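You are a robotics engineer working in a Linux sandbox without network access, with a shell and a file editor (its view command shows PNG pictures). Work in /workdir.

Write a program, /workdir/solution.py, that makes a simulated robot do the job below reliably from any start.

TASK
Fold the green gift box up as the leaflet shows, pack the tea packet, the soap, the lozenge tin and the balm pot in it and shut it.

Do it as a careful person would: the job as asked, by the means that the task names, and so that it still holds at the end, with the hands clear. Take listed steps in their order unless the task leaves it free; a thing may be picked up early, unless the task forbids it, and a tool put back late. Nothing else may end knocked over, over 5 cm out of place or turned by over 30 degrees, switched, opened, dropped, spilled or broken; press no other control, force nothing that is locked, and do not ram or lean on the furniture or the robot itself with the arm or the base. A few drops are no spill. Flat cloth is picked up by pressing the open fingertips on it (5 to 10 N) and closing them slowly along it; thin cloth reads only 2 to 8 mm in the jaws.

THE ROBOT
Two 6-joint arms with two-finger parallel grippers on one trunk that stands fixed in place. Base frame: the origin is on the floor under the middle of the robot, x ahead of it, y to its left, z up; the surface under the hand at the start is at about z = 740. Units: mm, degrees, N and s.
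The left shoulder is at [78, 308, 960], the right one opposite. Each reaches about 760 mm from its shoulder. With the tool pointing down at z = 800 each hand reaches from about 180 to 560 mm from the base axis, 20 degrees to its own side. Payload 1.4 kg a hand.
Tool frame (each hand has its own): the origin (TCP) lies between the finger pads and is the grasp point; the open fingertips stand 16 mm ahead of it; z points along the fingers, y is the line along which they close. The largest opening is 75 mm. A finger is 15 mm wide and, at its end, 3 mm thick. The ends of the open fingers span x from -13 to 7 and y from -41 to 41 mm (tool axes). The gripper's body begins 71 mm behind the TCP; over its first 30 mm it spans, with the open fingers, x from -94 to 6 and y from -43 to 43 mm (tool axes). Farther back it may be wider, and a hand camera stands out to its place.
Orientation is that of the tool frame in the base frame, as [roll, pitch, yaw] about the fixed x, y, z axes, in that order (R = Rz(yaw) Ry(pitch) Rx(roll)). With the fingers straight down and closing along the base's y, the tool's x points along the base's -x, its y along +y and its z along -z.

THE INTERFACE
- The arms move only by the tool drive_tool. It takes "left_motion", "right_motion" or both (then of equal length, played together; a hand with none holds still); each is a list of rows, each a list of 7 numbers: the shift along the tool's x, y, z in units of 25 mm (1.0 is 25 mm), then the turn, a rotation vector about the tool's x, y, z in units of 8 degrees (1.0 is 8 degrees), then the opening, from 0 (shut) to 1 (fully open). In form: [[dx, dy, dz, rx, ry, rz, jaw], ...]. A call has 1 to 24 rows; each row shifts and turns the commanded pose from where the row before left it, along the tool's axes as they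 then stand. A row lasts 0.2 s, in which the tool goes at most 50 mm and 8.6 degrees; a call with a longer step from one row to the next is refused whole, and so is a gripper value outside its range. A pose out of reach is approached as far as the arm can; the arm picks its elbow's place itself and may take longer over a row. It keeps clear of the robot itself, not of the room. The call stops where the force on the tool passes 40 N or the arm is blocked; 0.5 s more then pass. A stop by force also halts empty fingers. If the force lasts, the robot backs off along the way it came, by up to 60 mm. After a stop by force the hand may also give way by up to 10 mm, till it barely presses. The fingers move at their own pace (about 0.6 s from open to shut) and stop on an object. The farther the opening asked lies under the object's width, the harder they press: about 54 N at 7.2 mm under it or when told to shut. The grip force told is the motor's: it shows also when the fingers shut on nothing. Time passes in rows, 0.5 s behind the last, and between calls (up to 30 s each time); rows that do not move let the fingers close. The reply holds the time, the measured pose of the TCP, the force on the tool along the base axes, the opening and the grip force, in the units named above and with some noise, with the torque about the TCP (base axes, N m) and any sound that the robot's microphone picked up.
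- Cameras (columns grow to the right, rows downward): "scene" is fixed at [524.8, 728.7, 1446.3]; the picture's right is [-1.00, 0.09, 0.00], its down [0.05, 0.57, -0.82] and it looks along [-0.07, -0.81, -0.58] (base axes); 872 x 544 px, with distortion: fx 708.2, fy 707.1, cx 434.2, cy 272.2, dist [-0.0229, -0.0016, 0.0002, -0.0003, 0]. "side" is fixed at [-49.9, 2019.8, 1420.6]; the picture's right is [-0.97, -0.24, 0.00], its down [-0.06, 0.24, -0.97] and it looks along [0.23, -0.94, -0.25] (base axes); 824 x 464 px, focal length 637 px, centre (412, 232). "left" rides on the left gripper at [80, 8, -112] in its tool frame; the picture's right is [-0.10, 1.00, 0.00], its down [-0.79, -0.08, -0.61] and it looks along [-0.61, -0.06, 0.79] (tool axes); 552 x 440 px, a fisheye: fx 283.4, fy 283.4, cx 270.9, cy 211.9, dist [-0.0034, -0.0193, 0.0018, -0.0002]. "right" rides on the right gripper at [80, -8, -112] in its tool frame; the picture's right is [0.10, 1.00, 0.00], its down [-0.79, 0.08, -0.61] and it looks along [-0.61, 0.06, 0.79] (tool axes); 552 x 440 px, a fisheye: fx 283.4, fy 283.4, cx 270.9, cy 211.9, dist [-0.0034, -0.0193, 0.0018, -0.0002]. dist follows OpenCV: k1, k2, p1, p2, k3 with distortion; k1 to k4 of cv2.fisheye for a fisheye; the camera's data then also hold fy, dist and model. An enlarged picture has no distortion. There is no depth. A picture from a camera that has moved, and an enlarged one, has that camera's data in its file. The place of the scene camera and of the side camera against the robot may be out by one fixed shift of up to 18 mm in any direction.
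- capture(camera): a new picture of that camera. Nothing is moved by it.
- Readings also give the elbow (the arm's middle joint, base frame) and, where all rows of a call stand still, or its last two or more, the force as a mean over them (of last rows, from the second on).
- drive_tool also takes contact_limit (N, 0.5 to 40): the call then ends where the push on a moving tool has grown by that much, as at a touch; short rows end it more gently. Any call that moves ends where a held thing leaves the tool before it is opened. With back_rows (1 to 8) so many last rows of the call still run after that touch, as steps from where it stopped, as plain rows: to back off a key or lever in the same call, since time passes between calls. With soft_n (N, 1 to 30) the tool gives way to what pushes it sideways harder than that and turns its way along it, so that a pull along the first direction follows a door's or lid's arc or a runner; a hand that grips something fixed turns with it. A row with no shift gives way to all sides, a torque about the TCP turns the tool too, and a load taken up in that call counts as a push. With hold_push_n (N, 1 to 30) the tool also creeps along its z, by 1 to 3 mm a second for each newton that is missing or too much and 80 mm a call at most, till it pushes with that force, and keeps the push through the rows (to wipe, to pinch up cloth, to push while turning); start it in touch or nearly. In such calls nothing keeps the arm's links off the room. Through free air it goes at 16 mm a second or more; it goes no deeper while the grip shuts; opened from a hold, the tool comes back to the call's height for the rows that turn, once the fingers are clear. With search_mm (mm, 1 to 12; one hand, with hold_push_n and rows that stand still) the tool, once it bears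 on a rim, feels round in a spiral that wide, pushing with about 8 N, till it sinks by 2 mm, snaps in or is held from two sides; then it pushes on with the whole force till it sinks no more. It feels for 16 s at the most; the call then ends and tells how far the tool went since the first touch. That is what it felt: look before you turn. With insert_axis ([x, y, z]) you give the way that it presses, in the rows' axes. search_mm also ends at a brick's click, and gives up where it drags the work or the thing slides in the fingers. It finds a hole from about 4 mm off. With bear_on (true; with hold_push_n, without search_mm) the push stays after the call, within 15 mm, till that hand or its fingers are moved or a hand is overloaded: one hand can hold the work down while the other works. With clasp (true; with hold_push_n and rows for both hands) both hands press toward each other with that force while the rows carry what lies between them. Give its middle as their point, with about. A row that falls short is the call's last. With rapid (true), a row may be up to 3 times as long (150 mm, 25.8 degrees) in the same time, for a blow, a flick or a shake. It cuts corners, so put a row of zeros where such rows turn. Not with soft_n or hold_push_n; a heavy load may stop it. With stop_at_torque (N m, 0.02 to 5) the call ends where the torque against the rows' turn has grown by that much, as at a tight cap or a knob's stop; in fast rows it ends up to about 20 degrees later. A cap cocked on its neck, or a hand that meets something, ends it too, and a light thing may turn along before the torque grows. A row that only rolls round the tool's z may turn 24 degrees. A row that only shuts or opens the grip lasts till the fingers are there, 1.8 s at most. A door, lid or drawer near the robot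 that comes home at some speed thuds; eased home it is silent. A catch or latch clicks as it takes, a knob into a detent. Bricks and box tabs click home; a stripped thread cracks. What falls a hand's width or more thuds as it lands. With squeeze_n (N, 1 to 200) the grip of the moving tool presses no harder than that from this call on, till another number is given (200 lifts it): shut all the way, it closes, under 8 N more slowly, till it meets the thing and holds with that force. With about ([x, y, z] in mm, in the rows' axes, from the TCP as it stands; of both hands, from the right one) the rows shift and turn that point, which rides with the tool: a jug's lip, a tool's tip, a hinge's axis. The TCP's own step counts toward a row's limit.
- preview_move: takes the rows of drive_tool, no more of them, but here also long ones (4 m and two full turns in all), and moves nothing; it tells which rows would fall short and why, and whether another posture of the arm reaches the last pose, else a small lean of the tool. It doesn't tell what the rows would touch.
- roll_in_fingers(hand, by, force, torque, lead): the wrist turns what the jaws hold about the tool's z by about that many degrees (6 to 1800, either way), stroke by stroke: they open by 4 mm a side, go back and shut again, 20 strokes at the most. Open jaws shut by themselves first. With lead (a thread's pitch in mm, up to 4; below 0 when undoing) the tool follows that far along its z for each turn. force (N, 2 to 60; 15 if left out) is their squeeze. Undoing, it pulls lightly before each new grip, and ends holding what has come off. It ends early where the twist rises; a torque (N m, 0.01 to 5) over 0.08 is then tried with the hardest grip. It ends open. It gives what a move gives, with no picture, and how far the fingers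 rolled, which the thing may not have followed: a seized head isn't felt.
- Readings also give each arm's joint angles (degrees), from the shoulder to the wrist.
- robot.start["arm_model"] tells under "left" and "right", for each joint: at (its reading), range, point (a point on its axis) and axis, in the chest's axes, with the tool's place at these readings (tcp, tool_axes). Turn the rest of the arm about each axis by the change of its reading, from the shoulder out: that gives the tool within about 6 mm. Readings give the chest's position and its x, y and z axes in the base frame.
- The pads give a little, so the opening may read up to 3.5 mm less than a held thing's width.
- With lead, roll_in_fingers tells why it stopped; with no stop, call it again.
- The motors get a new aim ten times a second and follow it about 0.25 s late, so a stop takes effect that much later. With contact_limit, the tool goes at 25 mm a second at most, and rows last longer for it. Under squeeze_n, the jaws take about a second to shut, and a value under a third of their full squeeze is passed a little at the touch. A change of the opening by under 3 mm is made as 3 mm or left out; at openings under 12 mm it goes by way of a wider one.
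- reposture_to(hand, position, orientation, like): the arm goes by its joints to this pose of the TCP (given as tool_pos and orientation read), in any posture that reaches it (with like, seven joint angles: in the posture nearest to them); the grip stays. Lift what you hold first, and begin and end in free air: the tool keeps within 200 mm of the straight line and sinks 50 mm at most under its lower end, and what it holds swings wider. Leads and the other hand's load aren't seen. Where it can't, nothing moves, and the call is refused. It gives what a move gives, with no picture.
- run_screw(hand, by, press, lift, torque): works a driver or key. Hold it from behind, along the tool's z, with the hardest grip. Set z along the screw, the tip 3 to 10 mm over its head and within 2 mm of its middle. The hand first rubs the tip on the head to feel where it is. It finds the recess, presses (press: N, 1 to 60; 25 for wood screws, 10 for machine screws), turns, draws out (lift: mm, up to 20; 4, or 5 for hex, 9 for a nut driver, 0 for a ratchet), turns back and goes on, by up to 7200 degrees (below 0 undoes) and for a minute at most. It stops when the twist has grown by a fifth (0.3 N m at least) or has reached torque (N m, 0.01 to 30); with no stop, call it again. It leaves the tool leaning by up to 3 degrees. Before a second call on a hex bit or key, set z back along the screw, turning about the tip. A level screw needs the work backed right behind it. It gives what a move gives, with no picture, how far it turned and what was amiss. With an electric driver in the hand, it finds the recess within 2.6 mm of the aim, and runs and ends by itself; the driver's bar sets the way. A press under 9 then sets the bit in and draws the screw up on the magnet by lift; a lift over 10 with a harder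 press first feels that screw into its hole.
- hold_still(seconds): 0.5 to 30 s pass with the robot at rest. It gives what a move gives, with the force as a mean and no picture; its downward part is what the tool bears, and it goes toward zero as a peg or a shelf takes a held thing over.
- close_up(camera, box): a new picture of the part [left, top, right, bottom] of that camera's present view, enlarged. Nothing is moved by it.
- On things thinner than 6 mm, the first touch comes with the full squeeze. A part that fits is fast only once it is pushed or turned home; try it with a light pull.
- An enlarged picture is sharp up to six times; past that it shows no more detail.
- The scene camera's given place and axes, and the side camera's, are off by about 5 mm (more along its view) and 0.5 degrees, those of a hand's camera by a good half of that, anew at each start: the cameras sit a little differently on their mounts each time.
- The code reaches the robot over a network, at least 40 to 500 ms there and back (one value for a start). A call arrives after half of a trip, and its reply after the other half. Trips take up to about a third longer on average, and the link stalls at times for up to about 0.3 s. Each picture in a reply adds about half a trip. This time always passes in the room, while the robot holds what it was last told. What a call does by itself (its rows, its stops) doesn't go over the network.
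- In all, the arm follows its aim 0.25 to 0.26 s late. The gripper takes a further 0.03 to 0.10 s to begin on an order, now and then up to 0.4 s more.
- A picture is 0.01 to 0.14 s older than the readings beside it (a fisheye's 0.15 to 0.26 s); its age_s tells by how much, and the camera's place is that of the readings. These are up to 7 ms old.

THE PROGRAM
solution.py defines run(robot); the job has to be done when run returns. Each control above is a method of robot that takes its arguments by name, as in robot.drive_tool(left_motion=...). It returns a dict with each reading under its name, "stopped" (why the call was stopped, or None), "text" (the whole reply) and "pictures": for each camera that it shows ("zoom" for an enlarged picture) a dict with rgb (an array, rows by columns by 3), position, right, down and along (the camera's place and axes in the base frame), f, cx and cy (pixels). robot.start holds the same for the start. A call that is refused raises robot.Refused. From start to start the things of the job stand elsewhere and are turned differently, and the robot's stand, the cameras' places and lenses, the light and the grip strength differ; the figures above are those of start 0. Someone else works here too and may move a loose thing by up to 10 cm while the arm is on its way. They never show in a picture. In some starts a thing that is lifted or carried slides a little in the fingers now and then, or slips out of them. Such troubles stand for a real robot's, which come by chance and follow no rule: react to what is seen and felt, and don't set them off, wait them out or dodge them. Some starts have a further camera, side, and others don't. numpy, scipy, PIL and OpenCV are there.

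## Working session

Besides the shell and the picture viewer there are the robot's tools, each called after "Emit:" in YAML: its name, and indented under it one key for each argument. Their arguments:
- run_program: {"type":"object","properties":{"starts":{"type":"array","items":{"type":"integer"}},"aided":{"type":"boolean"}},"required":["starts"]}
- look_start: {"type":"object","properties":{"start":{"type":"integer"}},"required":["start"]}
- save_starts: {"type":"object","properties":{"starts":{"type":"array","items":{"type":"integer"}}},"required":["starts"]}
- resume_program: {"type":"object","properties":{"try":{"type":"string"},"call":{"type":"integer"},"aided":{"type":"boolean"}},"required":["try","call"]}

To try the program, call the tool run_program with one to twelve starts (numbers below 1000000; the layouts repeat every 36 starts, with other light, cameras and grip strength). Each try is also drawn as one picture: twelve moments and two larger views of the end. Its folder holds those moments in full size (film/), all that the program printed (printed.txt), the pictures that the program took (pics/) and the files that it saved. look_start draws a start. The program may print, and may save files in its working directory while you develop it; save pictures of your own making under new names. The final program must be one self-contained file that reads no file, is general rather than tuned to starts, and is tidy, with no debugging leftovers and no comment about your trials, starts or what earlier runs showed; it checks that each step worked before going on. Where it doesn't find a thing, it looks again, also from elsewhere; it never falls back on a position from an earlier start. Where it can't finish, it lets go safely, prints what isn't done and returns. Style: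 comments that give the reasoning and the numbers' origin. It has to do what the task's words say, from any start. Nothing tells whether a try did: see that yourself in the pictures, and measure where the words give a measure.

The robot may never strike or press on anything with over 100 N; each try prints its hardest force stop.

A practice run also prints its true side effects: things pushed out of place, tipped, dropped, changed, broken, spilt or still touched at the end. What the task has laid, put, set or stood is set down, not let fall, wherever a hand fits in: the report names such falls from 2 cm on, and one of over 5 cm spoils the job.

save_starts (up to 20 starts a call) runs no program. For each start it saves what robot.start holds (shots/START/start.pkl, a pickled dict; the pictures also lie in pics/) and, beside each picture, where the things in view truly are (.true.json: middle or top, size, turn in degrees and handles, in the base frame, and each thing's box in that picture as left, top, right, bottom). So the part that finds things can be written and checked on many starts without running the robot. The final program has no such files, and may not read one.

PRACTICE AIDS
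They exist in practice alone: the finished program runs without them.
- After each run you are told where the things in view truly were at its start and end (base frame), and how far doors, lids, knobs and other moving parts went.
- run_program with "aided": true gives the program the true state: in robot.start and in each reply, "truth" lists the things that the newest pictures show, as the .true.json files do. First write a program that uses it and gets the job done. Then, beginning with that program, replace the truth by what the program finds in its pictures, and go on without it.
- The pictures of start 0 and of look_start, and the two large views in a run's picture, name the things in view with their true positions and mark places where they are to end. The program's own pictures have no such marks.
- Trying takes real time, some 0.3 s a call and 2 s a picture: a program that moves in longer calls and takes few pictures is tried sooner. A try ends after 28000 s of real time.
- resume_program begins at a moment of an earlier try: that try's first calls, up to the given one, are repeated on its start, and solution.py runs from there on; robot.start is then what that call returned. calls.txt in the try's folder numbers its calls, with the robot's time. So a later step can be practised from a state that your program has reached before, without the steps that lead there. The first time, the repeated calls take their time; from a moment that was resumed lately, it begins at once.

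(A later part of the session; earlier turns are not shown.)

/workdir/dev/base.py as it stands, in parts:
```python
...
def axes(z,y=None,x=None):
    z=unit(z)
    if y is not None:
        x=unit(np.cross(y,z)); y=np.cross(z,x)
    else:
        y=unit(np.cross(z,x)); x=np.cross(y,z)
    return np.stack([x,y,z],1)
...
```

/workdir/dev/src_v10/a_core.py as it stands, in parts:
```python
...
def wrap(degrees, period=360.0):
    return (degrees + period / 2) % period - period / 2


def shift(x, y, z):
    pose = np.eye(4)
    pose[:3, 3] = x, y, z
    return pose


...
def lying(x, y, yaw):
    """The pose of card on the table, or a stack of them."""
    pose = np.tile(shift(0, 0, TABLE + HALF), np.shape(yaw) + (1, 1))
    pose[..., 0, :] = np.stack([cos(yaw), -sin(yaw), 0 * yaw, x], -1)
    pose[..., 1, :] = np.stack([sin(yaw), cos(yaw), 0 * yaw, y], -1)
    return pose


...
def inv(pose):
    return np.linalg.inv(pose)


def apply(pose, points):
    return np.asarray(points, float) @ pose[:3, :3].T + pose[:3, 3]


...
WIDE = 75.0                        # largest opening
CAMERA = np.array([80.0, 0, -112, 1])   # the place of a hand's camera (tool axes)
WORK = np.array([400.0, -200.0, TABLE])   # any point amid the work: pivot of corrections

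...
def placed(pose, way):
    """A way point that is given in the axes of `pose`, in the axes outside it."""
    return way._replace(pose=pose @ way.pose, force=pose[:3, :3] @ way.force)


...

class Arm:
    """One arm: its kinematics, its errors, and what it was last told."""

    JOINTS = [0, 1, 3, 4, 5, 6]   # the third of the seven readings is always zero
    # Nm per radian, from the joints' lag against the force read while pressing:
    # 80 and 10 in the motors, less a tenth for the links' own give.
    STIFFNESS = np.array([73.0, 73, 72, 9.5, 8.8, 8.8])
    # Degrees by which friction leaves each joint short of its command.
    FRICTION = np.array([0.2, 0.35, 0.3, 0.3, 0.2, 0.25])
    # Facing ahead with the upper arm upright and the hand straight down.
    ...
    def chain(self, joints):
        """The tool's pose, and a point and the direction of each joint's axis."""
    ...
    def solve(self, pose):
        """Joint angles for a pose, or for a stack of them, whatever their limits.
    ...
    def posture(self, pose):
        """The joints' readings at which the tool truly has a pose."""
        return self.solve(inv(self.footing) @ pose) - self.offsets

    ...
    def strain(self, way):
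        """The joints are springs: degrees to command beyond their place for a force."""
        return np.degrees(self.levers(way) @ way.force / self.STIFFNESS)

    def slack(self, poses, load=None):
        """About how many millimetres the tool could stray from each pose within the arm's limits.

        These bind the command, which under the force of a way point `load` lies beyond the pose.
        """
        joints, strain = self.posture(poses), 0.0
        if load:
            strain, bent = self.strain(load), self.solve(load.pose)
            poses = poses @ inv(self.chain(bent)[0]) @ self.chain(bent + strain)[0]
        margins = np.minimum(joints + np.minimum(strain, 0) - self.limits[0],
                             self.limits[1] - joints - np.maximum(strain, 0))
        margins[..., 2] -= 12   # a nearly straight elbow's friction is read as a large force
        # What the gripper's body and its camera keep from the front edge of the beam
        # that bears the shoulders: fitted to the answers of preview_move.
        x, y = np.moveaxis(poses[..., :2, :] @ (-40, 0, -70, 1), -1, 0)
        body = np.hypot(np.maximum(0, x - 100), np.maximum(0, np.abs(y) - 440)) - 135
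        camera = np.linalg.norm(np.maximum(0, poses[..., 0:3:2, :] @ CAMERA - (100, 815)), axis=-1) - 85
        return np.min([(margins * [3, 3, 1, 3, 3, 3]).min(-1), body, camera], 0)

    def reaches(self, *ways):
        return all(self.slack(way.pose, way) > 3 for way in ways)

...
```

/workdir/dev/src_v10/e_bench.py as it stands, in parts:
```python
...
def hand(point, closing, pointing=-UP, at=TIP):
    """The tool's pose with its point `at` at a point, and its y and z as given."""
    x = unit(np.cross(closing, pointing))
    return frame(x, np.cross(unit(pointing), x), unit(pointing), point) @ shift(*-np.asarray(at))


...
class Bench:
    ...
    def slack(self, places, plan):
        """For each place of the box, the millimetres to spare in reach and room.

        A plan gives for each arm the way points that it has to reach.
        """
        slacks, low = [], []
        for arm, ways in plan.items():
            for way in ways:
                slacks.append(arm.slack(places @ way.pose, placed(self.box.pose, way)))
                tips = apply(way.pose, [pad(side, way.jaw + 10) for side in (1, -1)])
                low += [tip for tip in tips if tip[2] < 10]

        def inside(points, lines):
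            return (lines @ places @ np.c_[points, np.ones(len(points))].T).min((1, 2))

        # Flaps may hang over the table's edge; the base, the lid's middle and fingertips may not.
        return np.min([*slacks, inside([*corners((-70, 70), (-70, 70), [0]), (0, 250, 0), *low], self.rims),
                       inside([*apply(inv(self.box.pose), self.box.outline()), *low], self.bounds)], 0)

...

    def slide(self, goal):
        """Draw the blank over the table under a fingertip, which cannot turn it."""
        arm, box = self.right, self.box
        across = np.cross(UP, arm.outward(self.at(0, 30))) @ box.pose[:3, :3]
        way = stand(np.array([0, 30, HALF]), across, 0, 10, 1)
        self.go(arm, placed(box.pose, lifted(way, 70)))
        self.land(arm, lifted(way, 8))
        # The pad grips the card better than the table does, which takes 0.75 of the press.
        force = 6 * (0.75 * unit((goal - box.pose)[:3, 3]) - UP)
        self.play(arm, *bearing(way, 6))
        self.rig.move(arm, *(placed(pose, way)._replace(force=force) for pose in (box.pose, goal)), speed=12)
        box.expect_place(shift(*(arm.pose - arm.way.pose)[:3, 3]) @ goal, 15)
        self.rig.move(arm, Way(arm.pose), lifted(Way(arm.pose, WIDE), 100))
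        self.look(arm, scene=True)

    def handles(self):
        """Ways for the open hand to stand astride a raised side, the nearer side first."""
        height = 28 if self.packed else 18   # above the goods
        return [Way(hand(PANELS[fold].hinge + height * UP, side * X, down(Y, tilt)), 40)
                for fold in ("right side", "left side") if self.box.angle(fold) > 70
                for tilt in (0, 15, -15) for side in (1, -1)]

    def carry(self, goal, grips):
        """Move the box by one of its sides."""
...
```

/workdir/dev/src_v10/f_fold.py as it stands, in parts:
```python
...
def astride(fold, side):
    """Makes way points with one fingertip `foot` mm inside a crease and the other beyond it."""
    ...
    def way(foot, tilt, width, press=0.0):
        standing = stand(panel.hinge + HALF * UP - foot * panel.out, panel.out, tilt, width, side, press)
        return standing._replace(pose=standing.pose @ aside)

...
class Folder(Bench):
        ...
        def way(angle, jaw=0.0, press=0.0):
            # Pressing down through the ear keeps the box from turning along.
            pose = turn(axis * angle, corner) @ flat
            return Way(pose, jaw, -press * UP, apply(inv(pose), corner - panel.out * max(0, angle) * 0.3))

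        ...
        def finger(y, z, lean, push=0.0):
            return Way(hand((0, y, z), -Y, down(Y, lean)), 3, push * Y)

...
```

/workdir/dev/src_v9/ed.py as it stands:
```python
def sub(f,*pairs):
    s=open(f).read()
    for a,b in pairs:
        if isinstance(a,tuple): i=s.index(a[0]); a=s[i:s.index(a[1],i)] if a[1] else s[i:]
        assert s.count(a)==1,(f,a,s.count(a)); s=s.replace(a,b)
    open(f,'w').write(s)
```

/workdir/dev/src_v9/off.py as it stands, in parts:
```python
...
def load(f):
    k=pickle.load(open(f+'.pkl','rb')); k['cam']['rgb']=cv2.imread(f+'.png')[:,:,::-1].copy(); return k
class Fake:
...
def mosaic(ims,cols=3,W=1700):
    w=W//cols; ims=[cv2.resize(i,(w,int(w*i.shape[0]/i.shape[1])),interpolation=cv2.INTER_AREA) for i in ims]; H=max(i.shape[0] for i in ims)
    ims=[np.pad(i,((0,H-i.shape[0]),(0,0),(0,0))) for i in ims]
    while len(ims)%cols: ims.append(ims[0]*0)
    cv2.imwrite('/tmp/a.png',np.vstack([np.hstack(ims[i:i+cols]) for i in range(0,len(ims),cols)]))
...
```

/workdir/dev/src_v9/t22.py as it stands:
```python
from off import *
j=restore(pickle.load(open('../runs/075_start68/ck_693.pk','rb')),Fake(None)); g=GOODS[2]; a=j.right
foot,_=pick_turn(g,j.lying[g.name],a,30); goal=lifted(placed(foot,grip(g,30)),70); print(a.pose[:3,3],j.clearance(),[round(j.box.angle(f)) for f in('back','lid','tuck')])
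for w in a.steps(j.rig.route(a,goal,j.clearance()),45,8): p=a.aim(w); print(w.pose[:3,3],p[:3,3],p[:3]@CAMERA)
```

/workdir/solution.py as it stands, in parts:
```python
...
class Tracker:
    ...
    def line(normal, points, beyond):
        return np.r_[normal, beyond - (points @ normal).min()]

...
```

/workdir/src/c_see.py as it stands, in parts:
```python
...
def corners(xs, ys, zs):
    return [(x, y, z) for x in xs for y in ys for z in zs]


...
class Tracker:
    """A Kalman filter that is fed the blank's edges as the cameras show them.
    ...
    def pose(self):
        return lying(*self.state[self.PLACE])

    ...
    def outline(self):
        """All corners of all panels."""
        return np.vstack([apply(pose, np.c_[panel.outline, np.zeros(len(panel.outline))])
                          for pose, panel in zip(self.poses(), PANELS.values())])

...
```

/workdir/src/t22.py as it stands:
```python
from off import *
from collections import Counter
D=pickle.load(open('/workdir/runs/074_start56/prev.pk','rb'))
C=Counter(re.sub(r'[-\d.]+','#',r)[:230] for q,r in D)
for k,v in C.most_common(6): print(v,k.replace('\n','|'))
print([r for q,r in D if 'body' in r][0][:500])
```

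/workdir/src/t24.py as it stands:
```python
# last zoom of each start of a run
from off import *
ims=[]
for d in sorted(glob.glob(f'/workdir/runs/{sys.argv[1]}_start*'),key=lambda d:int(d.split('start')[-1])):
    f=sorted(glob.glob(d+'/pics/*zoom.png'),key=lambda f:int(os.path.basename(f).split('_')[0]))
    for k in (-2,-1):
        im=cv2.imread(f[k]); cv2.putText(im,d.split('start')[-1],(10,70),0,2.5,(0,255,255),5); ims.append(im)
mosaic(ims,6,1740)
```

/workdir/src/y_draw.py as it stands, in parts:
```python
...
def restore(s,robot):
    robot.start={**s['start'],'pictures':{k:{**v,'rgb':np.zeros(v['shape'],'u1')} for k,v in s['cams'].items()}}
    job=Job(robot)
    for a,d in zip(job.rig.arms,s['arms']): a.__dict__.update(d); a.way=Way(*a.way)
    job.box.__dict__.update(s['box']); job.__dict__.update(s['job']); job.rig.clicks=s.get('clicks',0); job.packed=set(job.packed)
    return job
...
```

View /tmp/a.png

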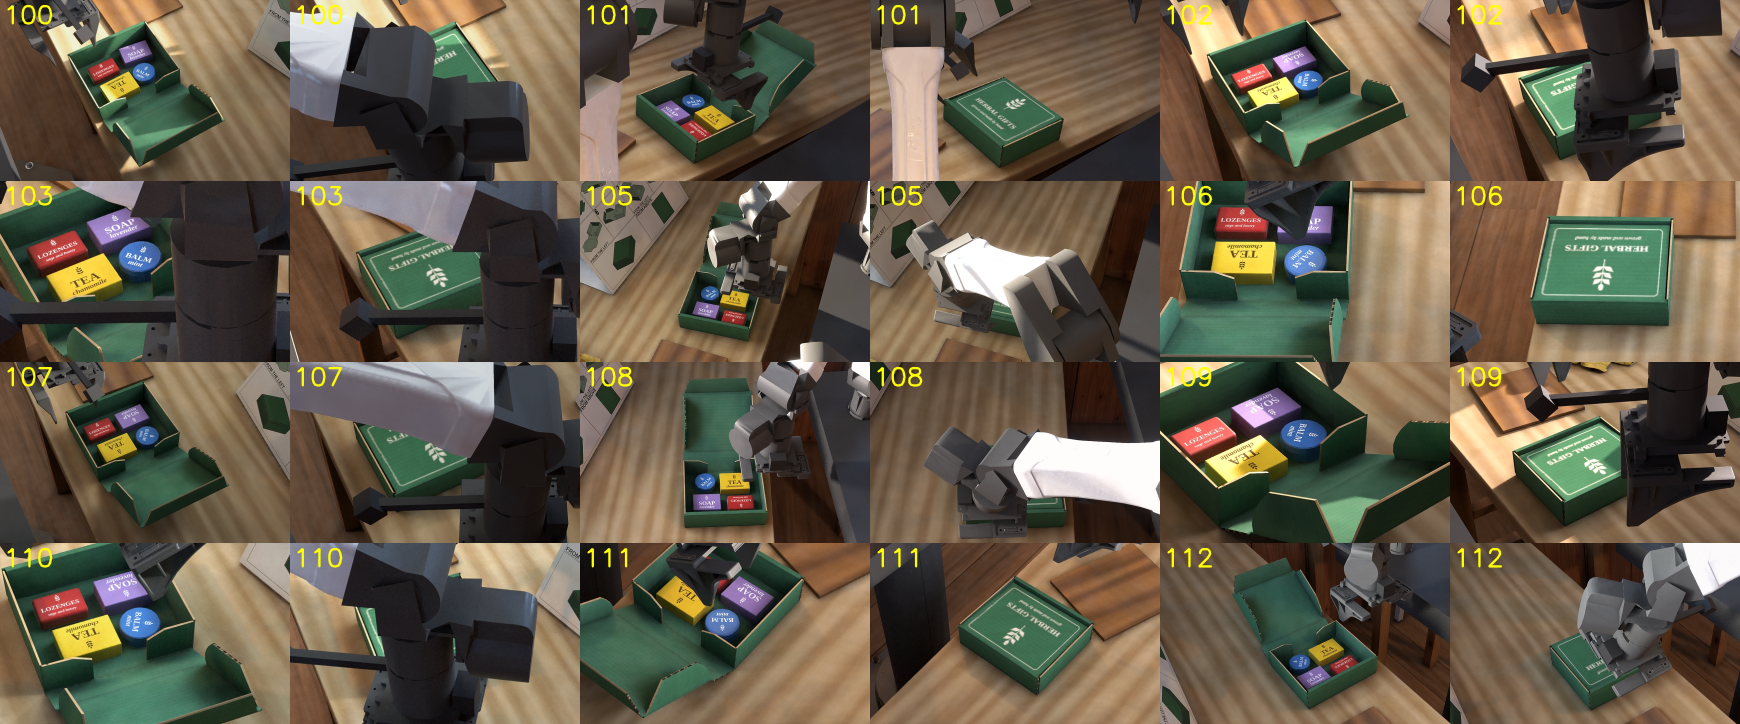

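```bash
cd /workdir/src; python3 t22.py | cut -c1-600; grep -n "preview" ../runs/074_start56/solution.py | cut -c1-400; tail -22 ../runs/074_start56/solution.py | grep -v CHECK | cut -c1-300
```

```text
1028 every row is in reach
91 right hand would fall short: row # (row #: joint # at its end (# is at the shoulder); short by # mm and # degrees; another posture of the arm reaches the last pose)
80 right hand would fall short: row # (row #: the arm would meet the robot's body; short by # mm and # degrees; no clear posture reaches the last pose from here; it does with the tool turned by [#, #, #] degrees about the base axes)
65 right hand would fall short: row #, # (row #: joint # at its end (# is at the shoulder); short by # mm and # degrees; another posture of the arm reaches the last pose)
63 right hand would fall short: row # (row #: the arm would meet the robot's body; short by # mm and # degrees; no clear posture reaches the last pose from here)
56 right hand would fall short: row # (row #: the arm can't take that pose from this posture; short by # mm and # degrees; another posture of the arm reaches the last pose)
right hand would fall short: row 2 (row 2: the arm would meet the robot's body; short by 18.0 mm and 0.0 degrees; no clear posture reaches the last pose from here; it does with the tool turned by [-28.0, 8.0, -8.0] degrees about the base axes)
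262:        # shoulders: fitted to the answers of preview_move.
2034:        try: r=j.rig.robot.robot.preview_move(right_motion=rows)['text']
    f=sys._getframe(1); tag=f'{f.f_code.co_name[:5]}{f.f_lineno-f.f_code.co_firstlineno}'
    for part in ([[w] for w in ways] if SPLIT and tag in SPLIT else [ways]):
        _play(self,arm,*part,**o)
        if VERBOSE is True or VERBOSE and tag in VERBOSE: note(tag,tag in SNAP_AT,arm)
Bench.play=play
def script(j):
    a=j.right; j.park(j.left); rng=np.random.default_rng(0); out=[]
    j.go(a,leaning(a,np.array([430.,-250,850])))
    while len(out)<1500:
        q=rng.uniform([-90,-30,40,-60,50,-115],[75,70,165,81,130,115]); P,pts,_=a.chain(q); tip=apply(P,TIP)
        if not(745<tip[2]<900 and tip[0]>120 and P[2,2]<-cos(62)): continue
        if min(pts[3][0],pts[4][0])>235 and a.slack(P)>25: continue
        if ((q<a.limits[0]+1)|(q>a.limits[1])).any() or a.slack(P)<-45 or pts[3][0]<40: continue
        mid=shift(70,0,0)@P; rows=[]; cur=a.reading
        for p in (mid,P):
            s=inv(cur)@p; cur=p; rows.append(np.r_[s[:3,3]/25,turn_of(s)/8,1].tolist())
        try: r=j.rig.robot.robot.preview_move(right_motion=rows)['text']
        except Exception as e: r='EXC'+str(e)
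        out.append((q,r))
    pickle.dump(out,open('prev.pk','wb'))
```

```bash
cd /workdir/src; ./lg 081.56 | cut -c1-200 | tail -50; ./lg 081.68 | cut -c1-200 | head -50
```

```text
== 081_start56; 8 NOTE right hand row 12 (row 12: the arm would meet the robot's body; short by 7.0 mm and 7.0 degrees) J 9 -17 144 42 86 -12; 19 room [(0, -111), (90, 803), (178, 462), (-90, 36)]; 19

== 081_start68; 8 NOTE right hand row 11 (row 11: the arm would meet the robot's body; short by 7.0 mm and 5.0 degrees) J 44 -7 137 39 81 -5; 19 room [(-50, -120), (40, 454), (122, 515), (-140, 366)];
```

```bash
cd /workdir/src; cat > t22.py <<'E'
from off import *
D=pickle.load(open('/workdir/runs/074_start56/prev.pk','rb'))
f=min(glob.glob('/workdir/runs/081_start56/ck_*.pk')); j=restore(pickle.load(open(f,'rb')),Fake(None)); a=j.right; a.offsets*=0; a.footing=np.eye(4)
OK=np.array([a.chain(q)[0] for q,r in D if r.startswith('every')])
C=[]
for q,r in D:
    m=re.match(r"right hand would fall short: row 2 \(row 2: the arm would meet the robot's body; short by ([\d.]+) mm and ([\d.]+) deg",r)
    if m and float(m[2])<2 and float(m[1])<66: C.append((shift(float(m[1]),0,0)@a.chain(q)[0],float(m[1])))
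d=np.array([c[1] for c in C]); C=np.array([c[0] for c in C])
if __name__=='__main__':
    print(len(OK),len(C),np.unique(d,return_counts=True))
    print(a.points[0],a.cross,a.links)
    def terms(P):
        x, y = np.moveaxis(P[..., :2, :] @ (-40, 0, -70, 1), -1, 0)
        return np.minimum(np.hypot(np.maximum(0, x - 100), np.maximum(0, np.abs(y) - 440)) - 135,np.linalg.norm(np.maximum(0, P[..., 0:3:2, :] @ CAMERA - (100, 815)), axis=-1) - 85)
    print('contact',np.percentile(terms(C),[0,5,25,50,75,95,100])); print('ok',np.percentile(terms(OK),[0,1,5,10,25,50]))
    im=np.full((900,1500,3),255,'u1')
    for k,pt in enumerate([CAMERA,(-40,0,-70,1),(-44,0,-150,1)]):
        for S,c in ((OK,(0,180,0)),(C,(0,0,255))):
            for p in S@pt:
                cv2.circle(im,(int(k*500+p[0]),int(400-(p[2]-700))),2,c,-1); cv2.circle(im,(int(k*500+p[0]),int(560-p[1]/2.5)),2,c,-1)
        for x in(100,200): cv2.line(im,(k*500+x,0),(k*500+x,900),(150,150,150))
        for z in(800,900,1000): cv2.line(im,(0,1100-z),(1500,1100-z),(150,150,150))
        for y in(0,-400): cv2.line(im,(0,int(560-y/2.5)),(1500,int(560-y/2.5)),(150,150,150))
    cv2.imwrite('/tmp/a.png',im)
E
python3 t22.py | cut -c1-900; ./l2 081.56 | cut -c1-170 | tail -42
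```

```text
1028 143 (array([ 4.,  5.,  6.,  7.,  9., 10., 11., 12., 13., 14., 15., 16., 17., 18., 19., 20., 21., 23., 25., 26., 27., 28., 29., 30., 31., 32., 33., 34., 35., 36., 37., 38., 39., 41., 42., 44., 45., 46.,
       47., 48., 53., 55., 57., 58., 59., 60.]), array([5, 1, 9, 8, 7, 6, 1, 5, 4, 3, 4, 3, 1, 4, 5, 4, 3, 4, 2, 8, 1, 3, 1, 1, 4, 6, 2, 3, 3, 7, 1, 4, 2, 2, 1, 2, 1, 2, 1, 1, 1, 2, 1, 2, 1, 1]))
[  60.  -300.   919.1] [ -44.    -0.  -166.4] (np.float64(263.98960206796033), np.float64(252.3218183193835), np.float64(73.95521449279272))
contact [-54.9 -18.7  -5.4   5.   12.3  29.   32.1]
ok [-85.  -72.9 -37.  -22.    6.   33.4]
205 fold_ear lbe | 291 -432 148
233  look r  138/146 284 -434 148  
244  look rs  433/490 282 -438 148  
231 pinch inn | 289 -436 148 inn:11
246  look r  123/128 282 -438 148  
256  look rs  348/401 329 -318 168  
244 carry 330,-318,168 | 336 -316 167
258  look r  127/133 329 -318 168  
269  look rs  473/513 328 -320 168  
244 pinch inn | 335 -318 168 inn:14
271  look r  125/131 328 -320 168  
282  look rs  461/507 328 -323 168  
269 pinch inn | 335 -321 168 inn:18
284  look r  125/130 328 -323 168  
294  look rs  472/513 328 -324 168  
282 pinch inn | 335 -322 168 inn:19
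296  look r  126/129 328 -324 168  
308  look rs  465/508 327 -326 168  
294 pinch inn | 334 -325 168 inn:21
310  look r  127/129 327 -326 168  
317  look rs  464/507 327 -328 168  
308 pinch inn | 334 -327 168 inn:23
319  look r  126/131 327 -328 168  
330  look rs  458/500 327 -331 168  
317 pinch inn | 333 -330 168 inn:25
332  look r  124/127 327 -331 168  
345  look rs  451/493 323 -349 168  
330 pinch inn | 329 -348 167 inn:26
347  look r  124/126 323 -349 168  
358  look rs  448/486 323 -350 168  
345 pinch inn | 329 -350 167
360  look r  125/127 323 -350 168  
371  look rs  449/494 323 -351 168  
358 pinch inn | 329 -351 167
373  look r  119/123 323 -351 168  
385  look rs  449/488 322 -355 168  
371 pinch inn | 328 -354 167
387  look r  122/124 322 -355 168  
397  look rs  433/464 320 -365 168  
385 pinch inn | 326 -365 168
TROUBLE it did not come right in 12 tries
end 397 627.7 real 1148
```

View /tmp/a.png

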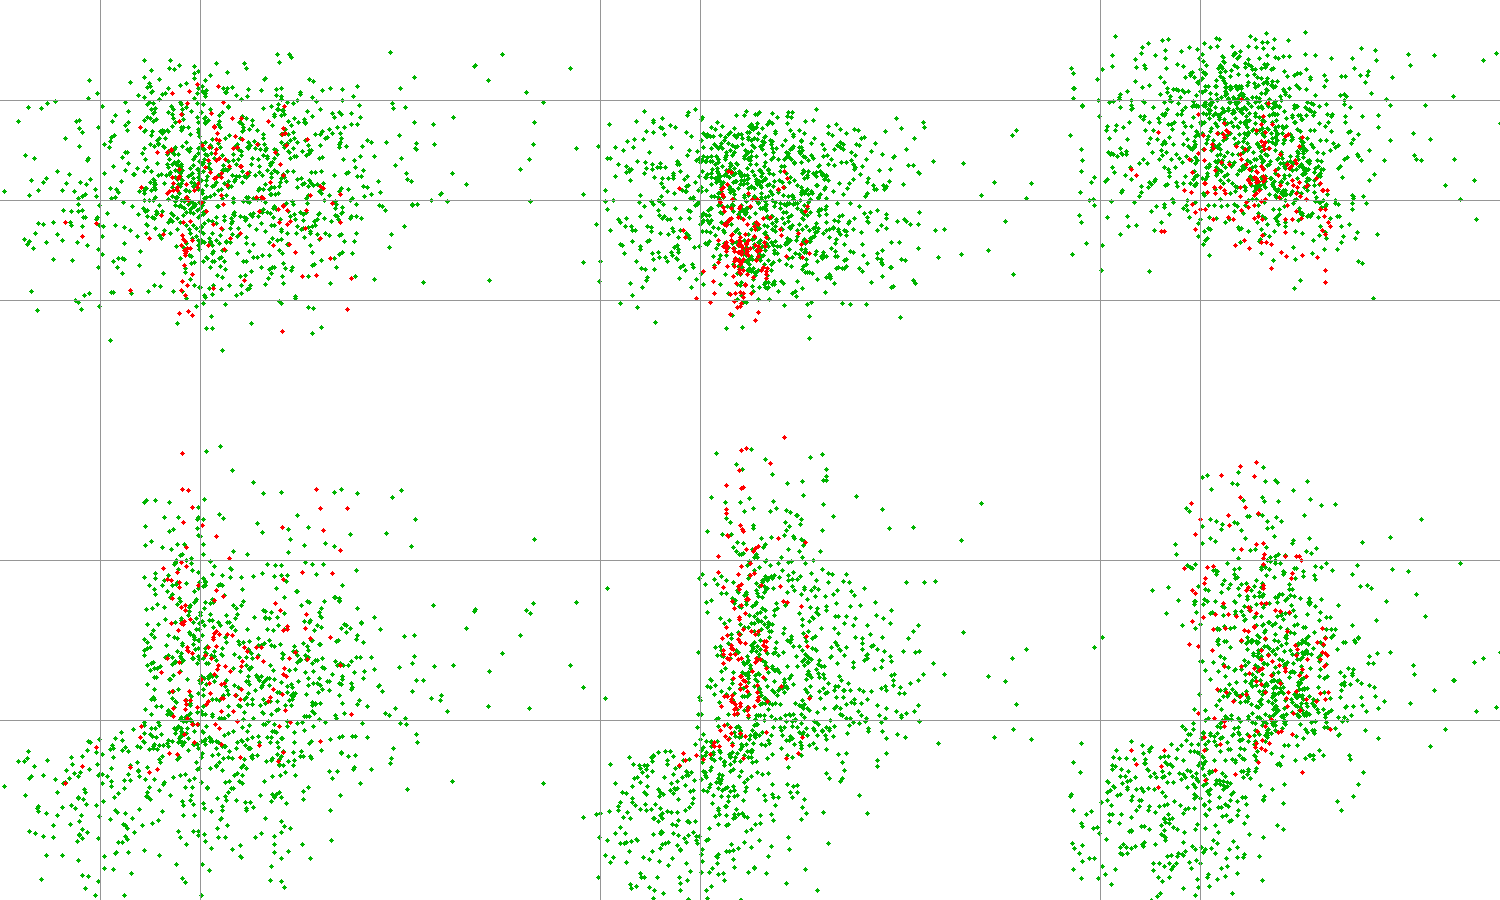

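```bash
cd /workdir/src; cat > t25.py <<'E'
from t22 import *
from multiprocessing import Pool
K=int(sys.argv[1])
def dist(p,P):
    beam=p[:3]; S=p[3:].reshape(-1,4); S=np.vstack([S,S[1:]*[1,-1,1,1]])
    w=P[:,None,:3,:3]@S[:,:3,None]; w=w[...,0]+P[:,None,:3,3]; w[...,1]=abs(w[...,1]); e=w-beam
    return (np.linalg.norm(np.maximum(0,e),axis=-1)+np.minimum(0,e.max(-1))-S[:,3]).min(1)
def res(p): return np.r_[dist(p,C),np.minimum(0,dist(p,OK)),(p[0]-150)*.05]
def go(s):
    r=np.random.default_rng(s); p=np.r_[150,400,r.uniform(800,900),80,-8,-112,35,np.c_[r.uniform([-90,0,-150],[20,60,16],(K,3)),np.full(K,25)].ravel()]
    o=least_squares(res,p,loss='soft_l1',f_scale=2,max_nfev=150); return o.cost,o.x
if __name__=='__main__':
    R=sorted(Pool(8).map(go,range(48)),key=lambda r:r[0])
    for c,p in R[:2]:
        print(round(c),p[:3],p[3:].reshape(-1,4).round().tolist(),np.percentile(dist(p,C),[0,5,25,50,75,95,100]),np.percentile(dist(p,OK),[0,1,5]))
E
nproc; for k in 2 3 5; do OMP_NUM_THREADS=1 timeout 180 python3 t25.py $k | cut -c1-600; done
```

```text
2
1031 [159.3 422.8 853. ] [[85.0, -7.0, -117.0, 21.0], [-43.0, 15.0, -69.0, 64.0], [-2.0, 34.0, 10.0, 14.0]] [-23.5  -9.7  -1.5   0.6   2.2   9.8  32.9] [-35.2  -1.8   5.6]
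1031 [159.3 422.8 853. ] [[85.0, -7.0, -117.0, 21.0], [-2.0, 34.0, 10.0, 14.0], [-43.0, 15.0, -69.0, 64.0]] [-23.5  -9.7  -1.5   0.6   2.2   9.8  32.9] [-35.2  -1.8   5.6]
566 [164.2 432.8 861.5] [[84.0, -7.0, -121.0, 15.0], [-85.0, 48.0, -64.0, 15.0], [-0.0, 36.0, 11.0, 6.0], [-13.0, 40.0, -59.0, 26.0]] [-23.4  -7.6  -0.9   0.3   1.5   2.9  47.9] [-34.2  -0.6   7. ]
566 [164.2 432.8 861.5] [[84.0, -7.0, -121.0, 15.0], [-85.0, 48.0, -64.0, 15.0], [-0.0, 36.0, 11.0, 6.0], [-13.0, 40.0, -59.0, 26.0]] [-23.4  -7.6  -0.9   0.3   1.5   2.9  47.9] [-34.2  -0.6   7. ]
449 [162.9 431.1 862.3] [[84.0, -7.0, -122.0, 16.0], [-11.0, 40.0, -60.0, 27.0], [-84.0, 49.0, -63.0, 16.0], [-8.0, 38.0, 16.0, 2.0], [6.0, 38.0, 14.0, 1.0], [-48.0, 0.0, -154.0, 29.0]] [-24.3  -7.2  -0.8   0.4   1.3   2.7   7. ] [-33.9  -0.7   7.1]
457 [164.4 432.6 861.5] [[83.0, -7.0, -121.0, 15.0], [-43.0, 10.0, -156.0, 24.0], [-11.0, 38.0, -59.0, 26.0], [-85.0, 49.0, -64.0, 14.0], [-0.0, 35.0, 11.0, 6.0], [-59.0, 45.0, -56.0, 16.0]] [-23.3  -7.5  -0.8   0.2   1.4   2.4   6.4] [-34.3  -0.5   6.8]
```

```bash
cd /workdir/src; cat > t26.py <<'E'
# tilt that a pinch reaches from a checkpoint
from off import *
for a in sys.argv[2:]:
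    run,n=a.split('/'); j=restore(pickle.load(open(f'/workdir/runs/{run.replace(".","_start")}/ck_{n}.pk','rb')),Fake(None)); w=astride(sys.argv[1],1)
    print(a,j.box.state[:3],[round(float(j.right.slack((p:=placed(j.box.pose,w(26,t,62,22))).pose,p))) for t in range(0,41,4)],j.right.posture(p.pose))
E
python3 t26.py inner 081.56/269 081.56/345
python3 - <<'E'
from ed import sub
sub('a_core.py',
('''CAMERA = np.array([80.0, 0, -112, 1])   # the place of a hand's camera (tool axes)
''','''# Balls round the hand (tool axes; middle and radius): camera, wrist, and the three corners of
# each open finger. They and the next corner are fitted to the answers of preview_move.
BALLS = np.array([(84, 0, -121, 19), (-46, 0, -154, 29), *(
    (x, side * y, z, radius) for x, y, z, radius in ((0, 36, 11, 6), (-13, 40, -59, 26), (-85, 48, -64, 15))
    for side in (1, -1))])
# The upper front corners of the beam that bears the shoulders, and of what stands on it.
BODY = np.array([(164, 432, 862), (125, 360, 1000)])
'''),
(('''        joints, strain = self.posture(poses), 0.0
''','''        margins = np.minimum(joints'''),'''        joints, strain = self.posture(poses), self.strain(load) if load else 0.0
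'''),
(('''        # What the gripper's body and its camera''','''    def reaches'''),'''        return np.minimum((margins * [3, 3, 1, 3, 3, 3]).min(-1), self.body_gap(joints + strain))

    def body_gap(self, joints):
        """What the hand keeps from the robot's own body in a posture, or in a stack of them."""
        balls = apply(self.tool, BALLS[:, :3])
        for point, axis, angle in zip(self.points[::-1], self.axes[::-1], (joints - self.home).T[::-1]):
            back = Rotation.from_rotvec(np.multiply.outer(-angle, axis), degrees=True).as_matrix()
            balls = (balls - point) @ back + point
        gaps = np.linalg.norm(np.maximum(0, np.abs(balls[..., None, :]) - BODY), axis=-1)
        return (gaps.min(-1) - BALLS[:, 3]).min(-1)

'''))
E
grep -n "CAMERA" [a-h]_*.py | cut -c1-160; sed -n '/def slack/,/def outward/p' a_core.py; python3 t26.py inner 081.56/269 081.56/345
python3 - <<'E'
from t22 import *
print(np.percentile(a.body_gap(a.solve(C)),[0,5,25,50,75,95,100]),np.percentile(a.body_gap(a.solve(OK)),[0,1,5,10]))
o=[]
for f in sorted(glob.glob('/workdir/runs/0[78]*/log.txt')):
    for l in open(f):
        m=re.search(r"NOTE (left|right) hand.*robot's body.* J ([-\d ]+)$",l)
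        if m: o.append((f.split('/')[3].replace('_start','.'),m[1][0],round(float(getattr(j,m[1]).body_gap(np.array(m[2].split(),float))))))
from itertools import groupby
print([(k,[x[2] for x in g]) for k,g in groupby(o,lambda x:x[:2])])
E
```

```text
081.56/269 [ 328.2 -319.7  167.7] [30, 24, 20, 15, 11, 8, 5, 3, 1, 1, 1] [ -2.2  23.8 147.1 -21.8  57.1  28.4]
081.56/345 [ 322.6 -349.   167.7] [23, 19, 14, 10, 7, 4, 2, 1, 0, 0, 1] [ -9.1  23.2 146.6 -16.3  54.   20.9]
    def slack(self, poses, load=None):
        """About how many millimetres the tool could stray from each pose within the arm's limits.

        These bind the command, which under the force of a way point `load` lies beyond the pose.
        """
        joints, strain = self.posture(poses), self.strain(load) if load else 0.0
        margins = np.minimum(joints + np.minimum(strain, 0) - self.limits[0],
                             self.limits[1] - joints - np.maximum(strain, 0))
        margins[..., 2] -= 12   # a nearly straight elbow's friction is read as a large force
        return np.minimum((margins * [3, 3, 1, 3, 3, 3]).min(-1), self.body_gap(joints + strain))

    def body_gap(self, joints):
        """What the hand keeps from the robot's own body in a posture, or in a stack of them."""
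        balls = apply(self.tool, BALLS[:, :3])
        for point, axis, angle in zip(self.points[::-1], self.axes[::-1], (joints - self.home).T[::-1]):
            back = Rotation.from_rotvec(np.multiply.outer(-angle, axis), degrees=True).as_matrix()
            balls = (balls - point) @ back + point
        gaps = np.linalg.norm(np.maximum(0, np.abs(balls[..., None, :]) - BODY), axis=-1)
        return (gaps.min(-1) - BALLS[:, 3]).min(-1)

    def reaches(self, *ways):
        return all(self.slack(way.pose, way) > 3 for way in ways)

    def outward(self, point):
081.56/269 [ 328.2 -319.7  167.7] [30, 28, 22, 18, 14, 10, 8, 6, 5, 4, 5] [ -2.2  23.8 147.1 -21.8  57.1  28.4]
081.56/345 [ 322.6 -349.   167.7] [26, 21, 16, 12, 8, 6, 4, 3, 2, 2, 3] [ -9.1  23.2 146.6 -16.3  54.   20.9]
[-10.1  -6.2  -1.8   0.    1.2   2.5   6.6] [-9.6 -5.3  1.8  8.5]
[(('073.56', 'r'), [-6, 7, 8, 14, 9, 13, 13, 9, 13, 14, 9, 14, 14]), (('073.68', 'r'), [0, 55, 50, 50, 51, 41, 73, 55, 68, 70, 60, 63, 51, -20, -20, -19, -14, -14, -13, -13, -13]), (('075.56', 'r'), [-6, 44, 43, 44, 43]), (('075.68', 'r'), [0, 80, 73, 73]), (('076.56', 'r'), [-6, 4, 4, 4, 2, 4]), (('076.68', 'r'), [0, 72, 79, 79, 12, 22, 22, 18, 18, 22]), (('081.56', 'r'), [-6]), (('081.68', 'r'), [-1, 73, 75, 5, 10, 10, 4, 5, 6, 10, 6, 10, 7])]
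```

```bash
cd /workdir/src; grep -n "reaches" [a-h]_*.py | cut -c1-140; sed -n '/^def find_border/,$p' d_goods.py; python3 t21.py 081.56 081.68 081.86 081.90 | cut -c1-1100
```

```text
a_core.py:282:    def reaches(self, *ways):
f_fold.py:88:            if not arm.reaches(placed(self.box.pose, way(foot, tilt + 4, width, press))):
def find_border(pictures, mix, points, angles, gaps):
    """The straight line on the table at which its wood ends, as (nx, ny, 0, -distance); or None.

    The wood is the higher in that `mix` of the colours' logarithms. The line's
    normal has one of the angles, and one of the gaps parts it from the points.
    """
    tones = [np.log(cv2.GaussianBlur(picture.rgb, (0, 0), 1) + 5) @ np.float32(mix) for picture in pictures]
    best = (8, None)   # as much as 160 mm of a clear border in one picture
    for angle in angles:
        normal = np.array([cos(angle), sin(angle), 0])
        distances = (points @ normal).min() - gaps
        line = np.outer(np.arange(-600, 600, 10), np.cross(UP, normal)) + UP * TABLE
        scores = 0
        for picture, tone in zip(pictures, tones):
            inner, outer = (picture.pixels(line + np.outer(distances + s, normal)[:, None]) for s in (7, -7))
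            step = np.clip(picture.sample(tone, inner) - picture.sample(tone, outer), -0.5, 0.5)
            scores += (step * picture.clear[picture.cells(inner)] * picture.clear[picture.cells(outer)]).sum(1)
        if scores.max() > best[0]:
            best = scores.max(), np.r_[normal, -distances[scores.argmax()]]
    return best[1]


def find_room(pictures, blank, goods):
    """The free part of the table about the blank's corners and the goods' middles.

    Gives the lines at which the table ends, and those at which something stands on it.
    """
    def line(normal, points, beyond):
        return np.r_[normal, beyond - (points @ normal).min()]

    # The floor is darker than the table; a corner of the blank may hang over.
    both = np.vstack([blank, goods])
    edge = find_border(pictures, (0, 1, 0), both, range(-60, 61), np.arange(-60, 120, 3))
    edge = line(np.eye(3)[0], both, 0) if edge is None else edge
    # The leaflet stands about opposite, and is less red.
    leaflet = find_border(pictures, (1, 0, -1), blank, heading(*-edge[:2]) + np.arange(-25, 26), np.arange(9, 220, 3))
    leaflet = line(-edge[:3], both, 10) if leaflet is None else leaflet - (0, 0, 0, 10)
    # On the left the board ends 55 mm from a thing's middle; on the right the table is bare for 300 mm.
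    left = np.cross(UP, edge[:3])
    return np.array([edge, line(left, blank, 280)]), np.array([leaflet, line(-left, goods[[(goods @ left).argmin()]], -55)])


081.56 [(0, -111), (90, 803), (178, 462), (-90, 36)] rs:27>(338,-379,171)>(302,-499,171) ear:25>(278,-475,156) inn:7>(326,-355,171) roll:9>(314,-187,151)>(326,-115,161) lw:14>(314,-295,171) rw:-7>(350,-247,181) f:2 tuc:25>(326,-331,176) tip:20>(302,-511,136) t:5>(230,-331,151)>(302,-151,131)l8.1 s:26>(314,-151,136)r22.1 l:26l15.1 b:26r15.1 shut:17>(338,-163,181) 9s
081.68 [(-50, -120), (40, 454), (122, 515), (-140, 366)] ear:23>(329,-138,130) ear:19>(293,-30,220) ear:11>(329,-18,215) inn:5>(305,-126,140) top:25>(329,-150,110) roll:6>(365,-90,155) tab:26>(293,-126,150) lw:19>(293,-30,220) tip:8>(353,-18,220) t:19l15.1 s:19l22.1 l:19l30.0 b:19l22.1 shut:26>(341,-54,195) 3s
081.86 [(3, -295), (93, 858), (-164, 635), (-87, -38)] ear:27>(412,-265,177) roll:25>(412,-181,182) rw:22>(412,-145,197) t:39>(412,-133,182)r15.1 s:39r30.1 l:26l30.1 b:39r22.1 5s
081.90 [(-8, -260), (82, 796), (-178, 589), (-98, 9)] rs:25>(393,-270,170) roll:27>(381,-210,180) t:33>(381,-186,165)r15.1 s:48r22.1 l:26l30.1 b:48r15.1 shut:26>(381,-162,180) 4s
```

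```bash
cd /workdir/src; python3 - <<'E'
from off import *
ims=[]
for r in('081_start56','081_start68'):
    f=sorted(glob.glob(f'/workdir/runs/{r}/film/*.png')); ims+=[cv2.imread(f[0]),cv2.imread(f[-1])]
mosaic(ims,2,1300)
E
```

```text
(no output)
```

View /tmp/a.png

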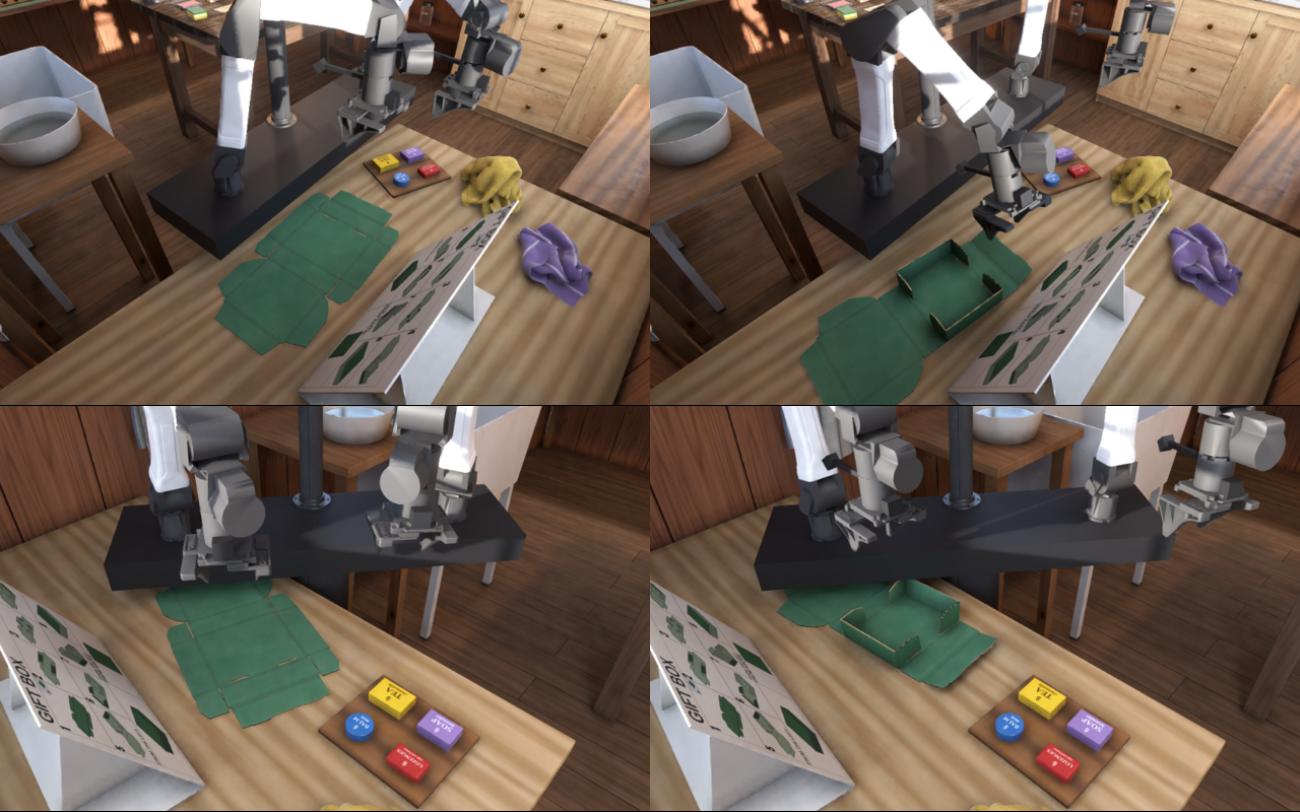

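```bash
cd /workdir/src; python3 - <<'E'
from ed import sub
sub('a_core.py',
('''        gaps = np.linalg.norm(np.maximum(0, np.abs(balls[..., None, :]) - BODY), axis=-1)
        return (gaps.min(-1) - BALLS[:, 3]).min(-1)
''','''        return (off_body(balls) - BALLS[:, 3]).min(-1)
'''),
('''class Arm:
''','''def off_body(points):
    """How far points are from the robot's own body."""
    return np.linalg.norm(np.maximum(0, np.abs(points[..., None, :]) - BODY), axis=-1).min(-1)


class Arm:
'''),
('''    def reaches(self, *ways):
        return all(self.slack(way.pose, way) > 3 for way in ways)
''','''    def reaches(self, way):
        return self.slack(way.pose, way) > 2.5   # the error of the fitted balls
'''))
sub('d_goods.py',("leaflet - (0, 0, 0, 10)","leaflet - (0, 0, 0, 5)"))
sub('e_bench.py',
(('''        # Flaps may hang over the table's edge''','''    def slide('''),'''        outline = apply(inv(self.box.pose), self.box.outline())
        for corner in outline[outline[:, 2] > 40]:   # only flat card passes under the shoulders' beam
            slacks.append(off_body(places[:, :3] @ (*corner, 1)))
        # Flaps may hang over the table's edge; the base, the lid's middle and fingertips may not.
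        return np.min([*slacks, inside([*corners((-70, 70), (-70, 70), [0]), (0, 250, 0), *low], self.rims),
                       inside([*outline, *low], self.bounds)], 0)

    def best_place(self, slack, grips):
        """The nearest place with ample slack that the box can be moved to, and that slack."""
        here = best = self.box.state[Tracker.PLACE]
        for shifts, turns in ((range(-180, 181, 12), range(-100, 101, 5)), (range(-9, 10, 3), range(-4, 5, 2))):
            spots = best + corners(shifts, shifts, turns if grips else [0])
            # The later steps all need the lid to point more or less to the robot's right.
            spots = spots[(spots[:, 2] == here[2]) | (np.abs(wrap(spots[:, 2] - 175)) < 65)]
            room = self.slack(lying(*spots.T), {})
            spots = spots[room >= min(0, room.max() - 15)]
            places = lying(*spots.T)
            spare = slack(places)
            if grips:
                spare = np.minimum(spare, np.max([self.right.slack(places @ way.pose) + 10 for way in grips], 0))
            index = (np.minimum(spare, 25) - 0.03 * np.linalg.norm((spots - here) * [1, 1, 2], axis=1)).argmax()
            best = spots[index]
        return places[index], spare[index]

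    def arrange(self, *needs):
        """Move the box, if need be, to where one plan of each need can be carried out.

        A need is a dict of plans. Gives the key of the first need's best plan.
        """
        def slack(places):
            return np.min([np.max([self.slack(places, plan) for plan in need.values()], 0) for need in needs], 0)

        for least in (6, 0, 0):   # more moves where the first has fallen short
            here = self.box.pose[None]
            if slack(here) >= least:
                break
            grips = [way for way in self.handles() if self.right.slack(here @ way.pose) > 0]
            goal, spare = self.best_place(slack, grips)
            if spare < slack(here) + (4 if grips else 8):   # a smaller gain is lost in the move's own error
                break
            self.carry(goal, grips) if grips else self.slide(goal)
        return max(needs[0], key=lambda key: min(20, self.slack(self.box.pose[None], needs[0][key])))

'''))
E
grep -n "def corners" -A4 *.py | head -8; grep -n "def outline" -A6 c_see.py;  python3 t21.py 081.56 081.68 081.86 081.90 | cut -c1-1100; ./l2 081.68 | grep -v " look" | cut -c1-150 | sed -n 12,30p
```

```text
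c_see.py:14:def corners(xs, ys, zs):
c_see.py-15-    return [(x, y, z) for x in xs for y in ys for z in zs]
c_see.py-16-
c_see.py-17-
c_see.py-18-def hand_parts(width):
275:    def outline(self):
276-        """All corners of all panels."""
277-        return np.vstack([apply(pose, np.c_[panel.outline, np.zeros(len(panel.outline))])
278-                          for pose, panel in zip(self.poses(), PANELS.values())])
279-
280-    def mask_walls(self, picture, point):
281-        """Mark in a picture the panels whose planes part the camera from a point."""
081.56 [(0, -111), (90, 803), (178, 462), (-90, 36)] rs:28>(338,-376,171)>(311,-499,171) ear:26>(287,-460,159) inn:11>(326,-373,169) roll:11>(317,-184,151)>(329,-109,161) lw:15>(326,-298,169) rw:-2>(362,-235,179) f:9>(350,-250,179) t:24>(338,-70,174)l8.1 s:24l15.1 l:24l8.1 b:24r15.1 shut:15>(314,-70,189) 8s
081.68 [(-50, -120), (40, 454), (122, 515), (-140, 366)] ear:23>(329,-141,128) ear:20>(302,-24,218) ear:14>(335,-12,213) inn:5>(305,-126,140) top:25>(326,-144,110) roll:9>(365,-90,153) tab:25>(308,-144,142) lw:20>(311,-21,214) tip:12>(359,-18,218) t:13l15.1 s:13l22.1 l:13l30.0 b:13l22.1 shut:25>(347,-54,198) 4s
081.86 [(3, -295), (93, 858), (-164, 635), (-87, -38)] ear:25>(415,-256,179) roll:25>(406,-187,182) rw:24>(430,-175,192) t:36>(415,-142,177)r15.1 s:36r30.1 l:25l30.1 b:36r22.1 shut:25>(406,-136,185) 8s
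081.90 [(-8, -260), (82, 796), (-178, 589), (-98, 9)] rs:25>(393,-264,170) roll:25>(372,-222,177) t:30>(372,-192,165)r15.1 s:45r22.1 l:25l30.1 b:46r15.1 shut:25>(372,-171,180) 6s
106 carry 325,-144,129 | 321 -146 129
106 fold_ear rfe | 312 -143 125
136 carry 304,-23,220 | 305 -25 219
136 fold_ear lfe | 309 -27 221
166 fold_ear rbe | 308 -27 222
183 fold_ear lbe | 301 -15 214
197 carry 293,-110,134 | 287 -109 134
197 pinch inn | 288 -116 136 inn:6
234  NOTE right hand row 10 (row 10: the arm would meet the robot's body; short by 6.0 mm and 1.0 degrees) J 41 30 133 -19 103 85
224 pinch inn !! a hand fell short of its way
236  NOTE right hand row 3 (row 3: the arm would meet the robot's body; short by 18.0 mm and 0.0 degrees) J 40 30 134 -20 103 85
243  NOTE right hand row 3 (row 3: the arm would meet the robot's body; short by 7.0 mm and 1.0 degrees) J 52 27 109 58 86 7
242 carry 296,-129,129 !! a hand fell short of its way
242 pinch inn !! a hand fell short of its way
251  NOTE right hand row 4 (row 4: the arm would meet the robot's body; short by 14.0 mm and 2.0 degrees) J 51 24 111 57 87 6
250 carry 296,-129,129 !! a hand fell short of its way
250 pinch inn !! a hand fell short of its way
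260  NOTE right hand row 1 (row 1: the arm would meet the robot's body; short by 4.0 mm and 0.0 degrees) J 52 29 107 58 86 6
257 carry 296,-129,129 !! a hand fell short of its way
```

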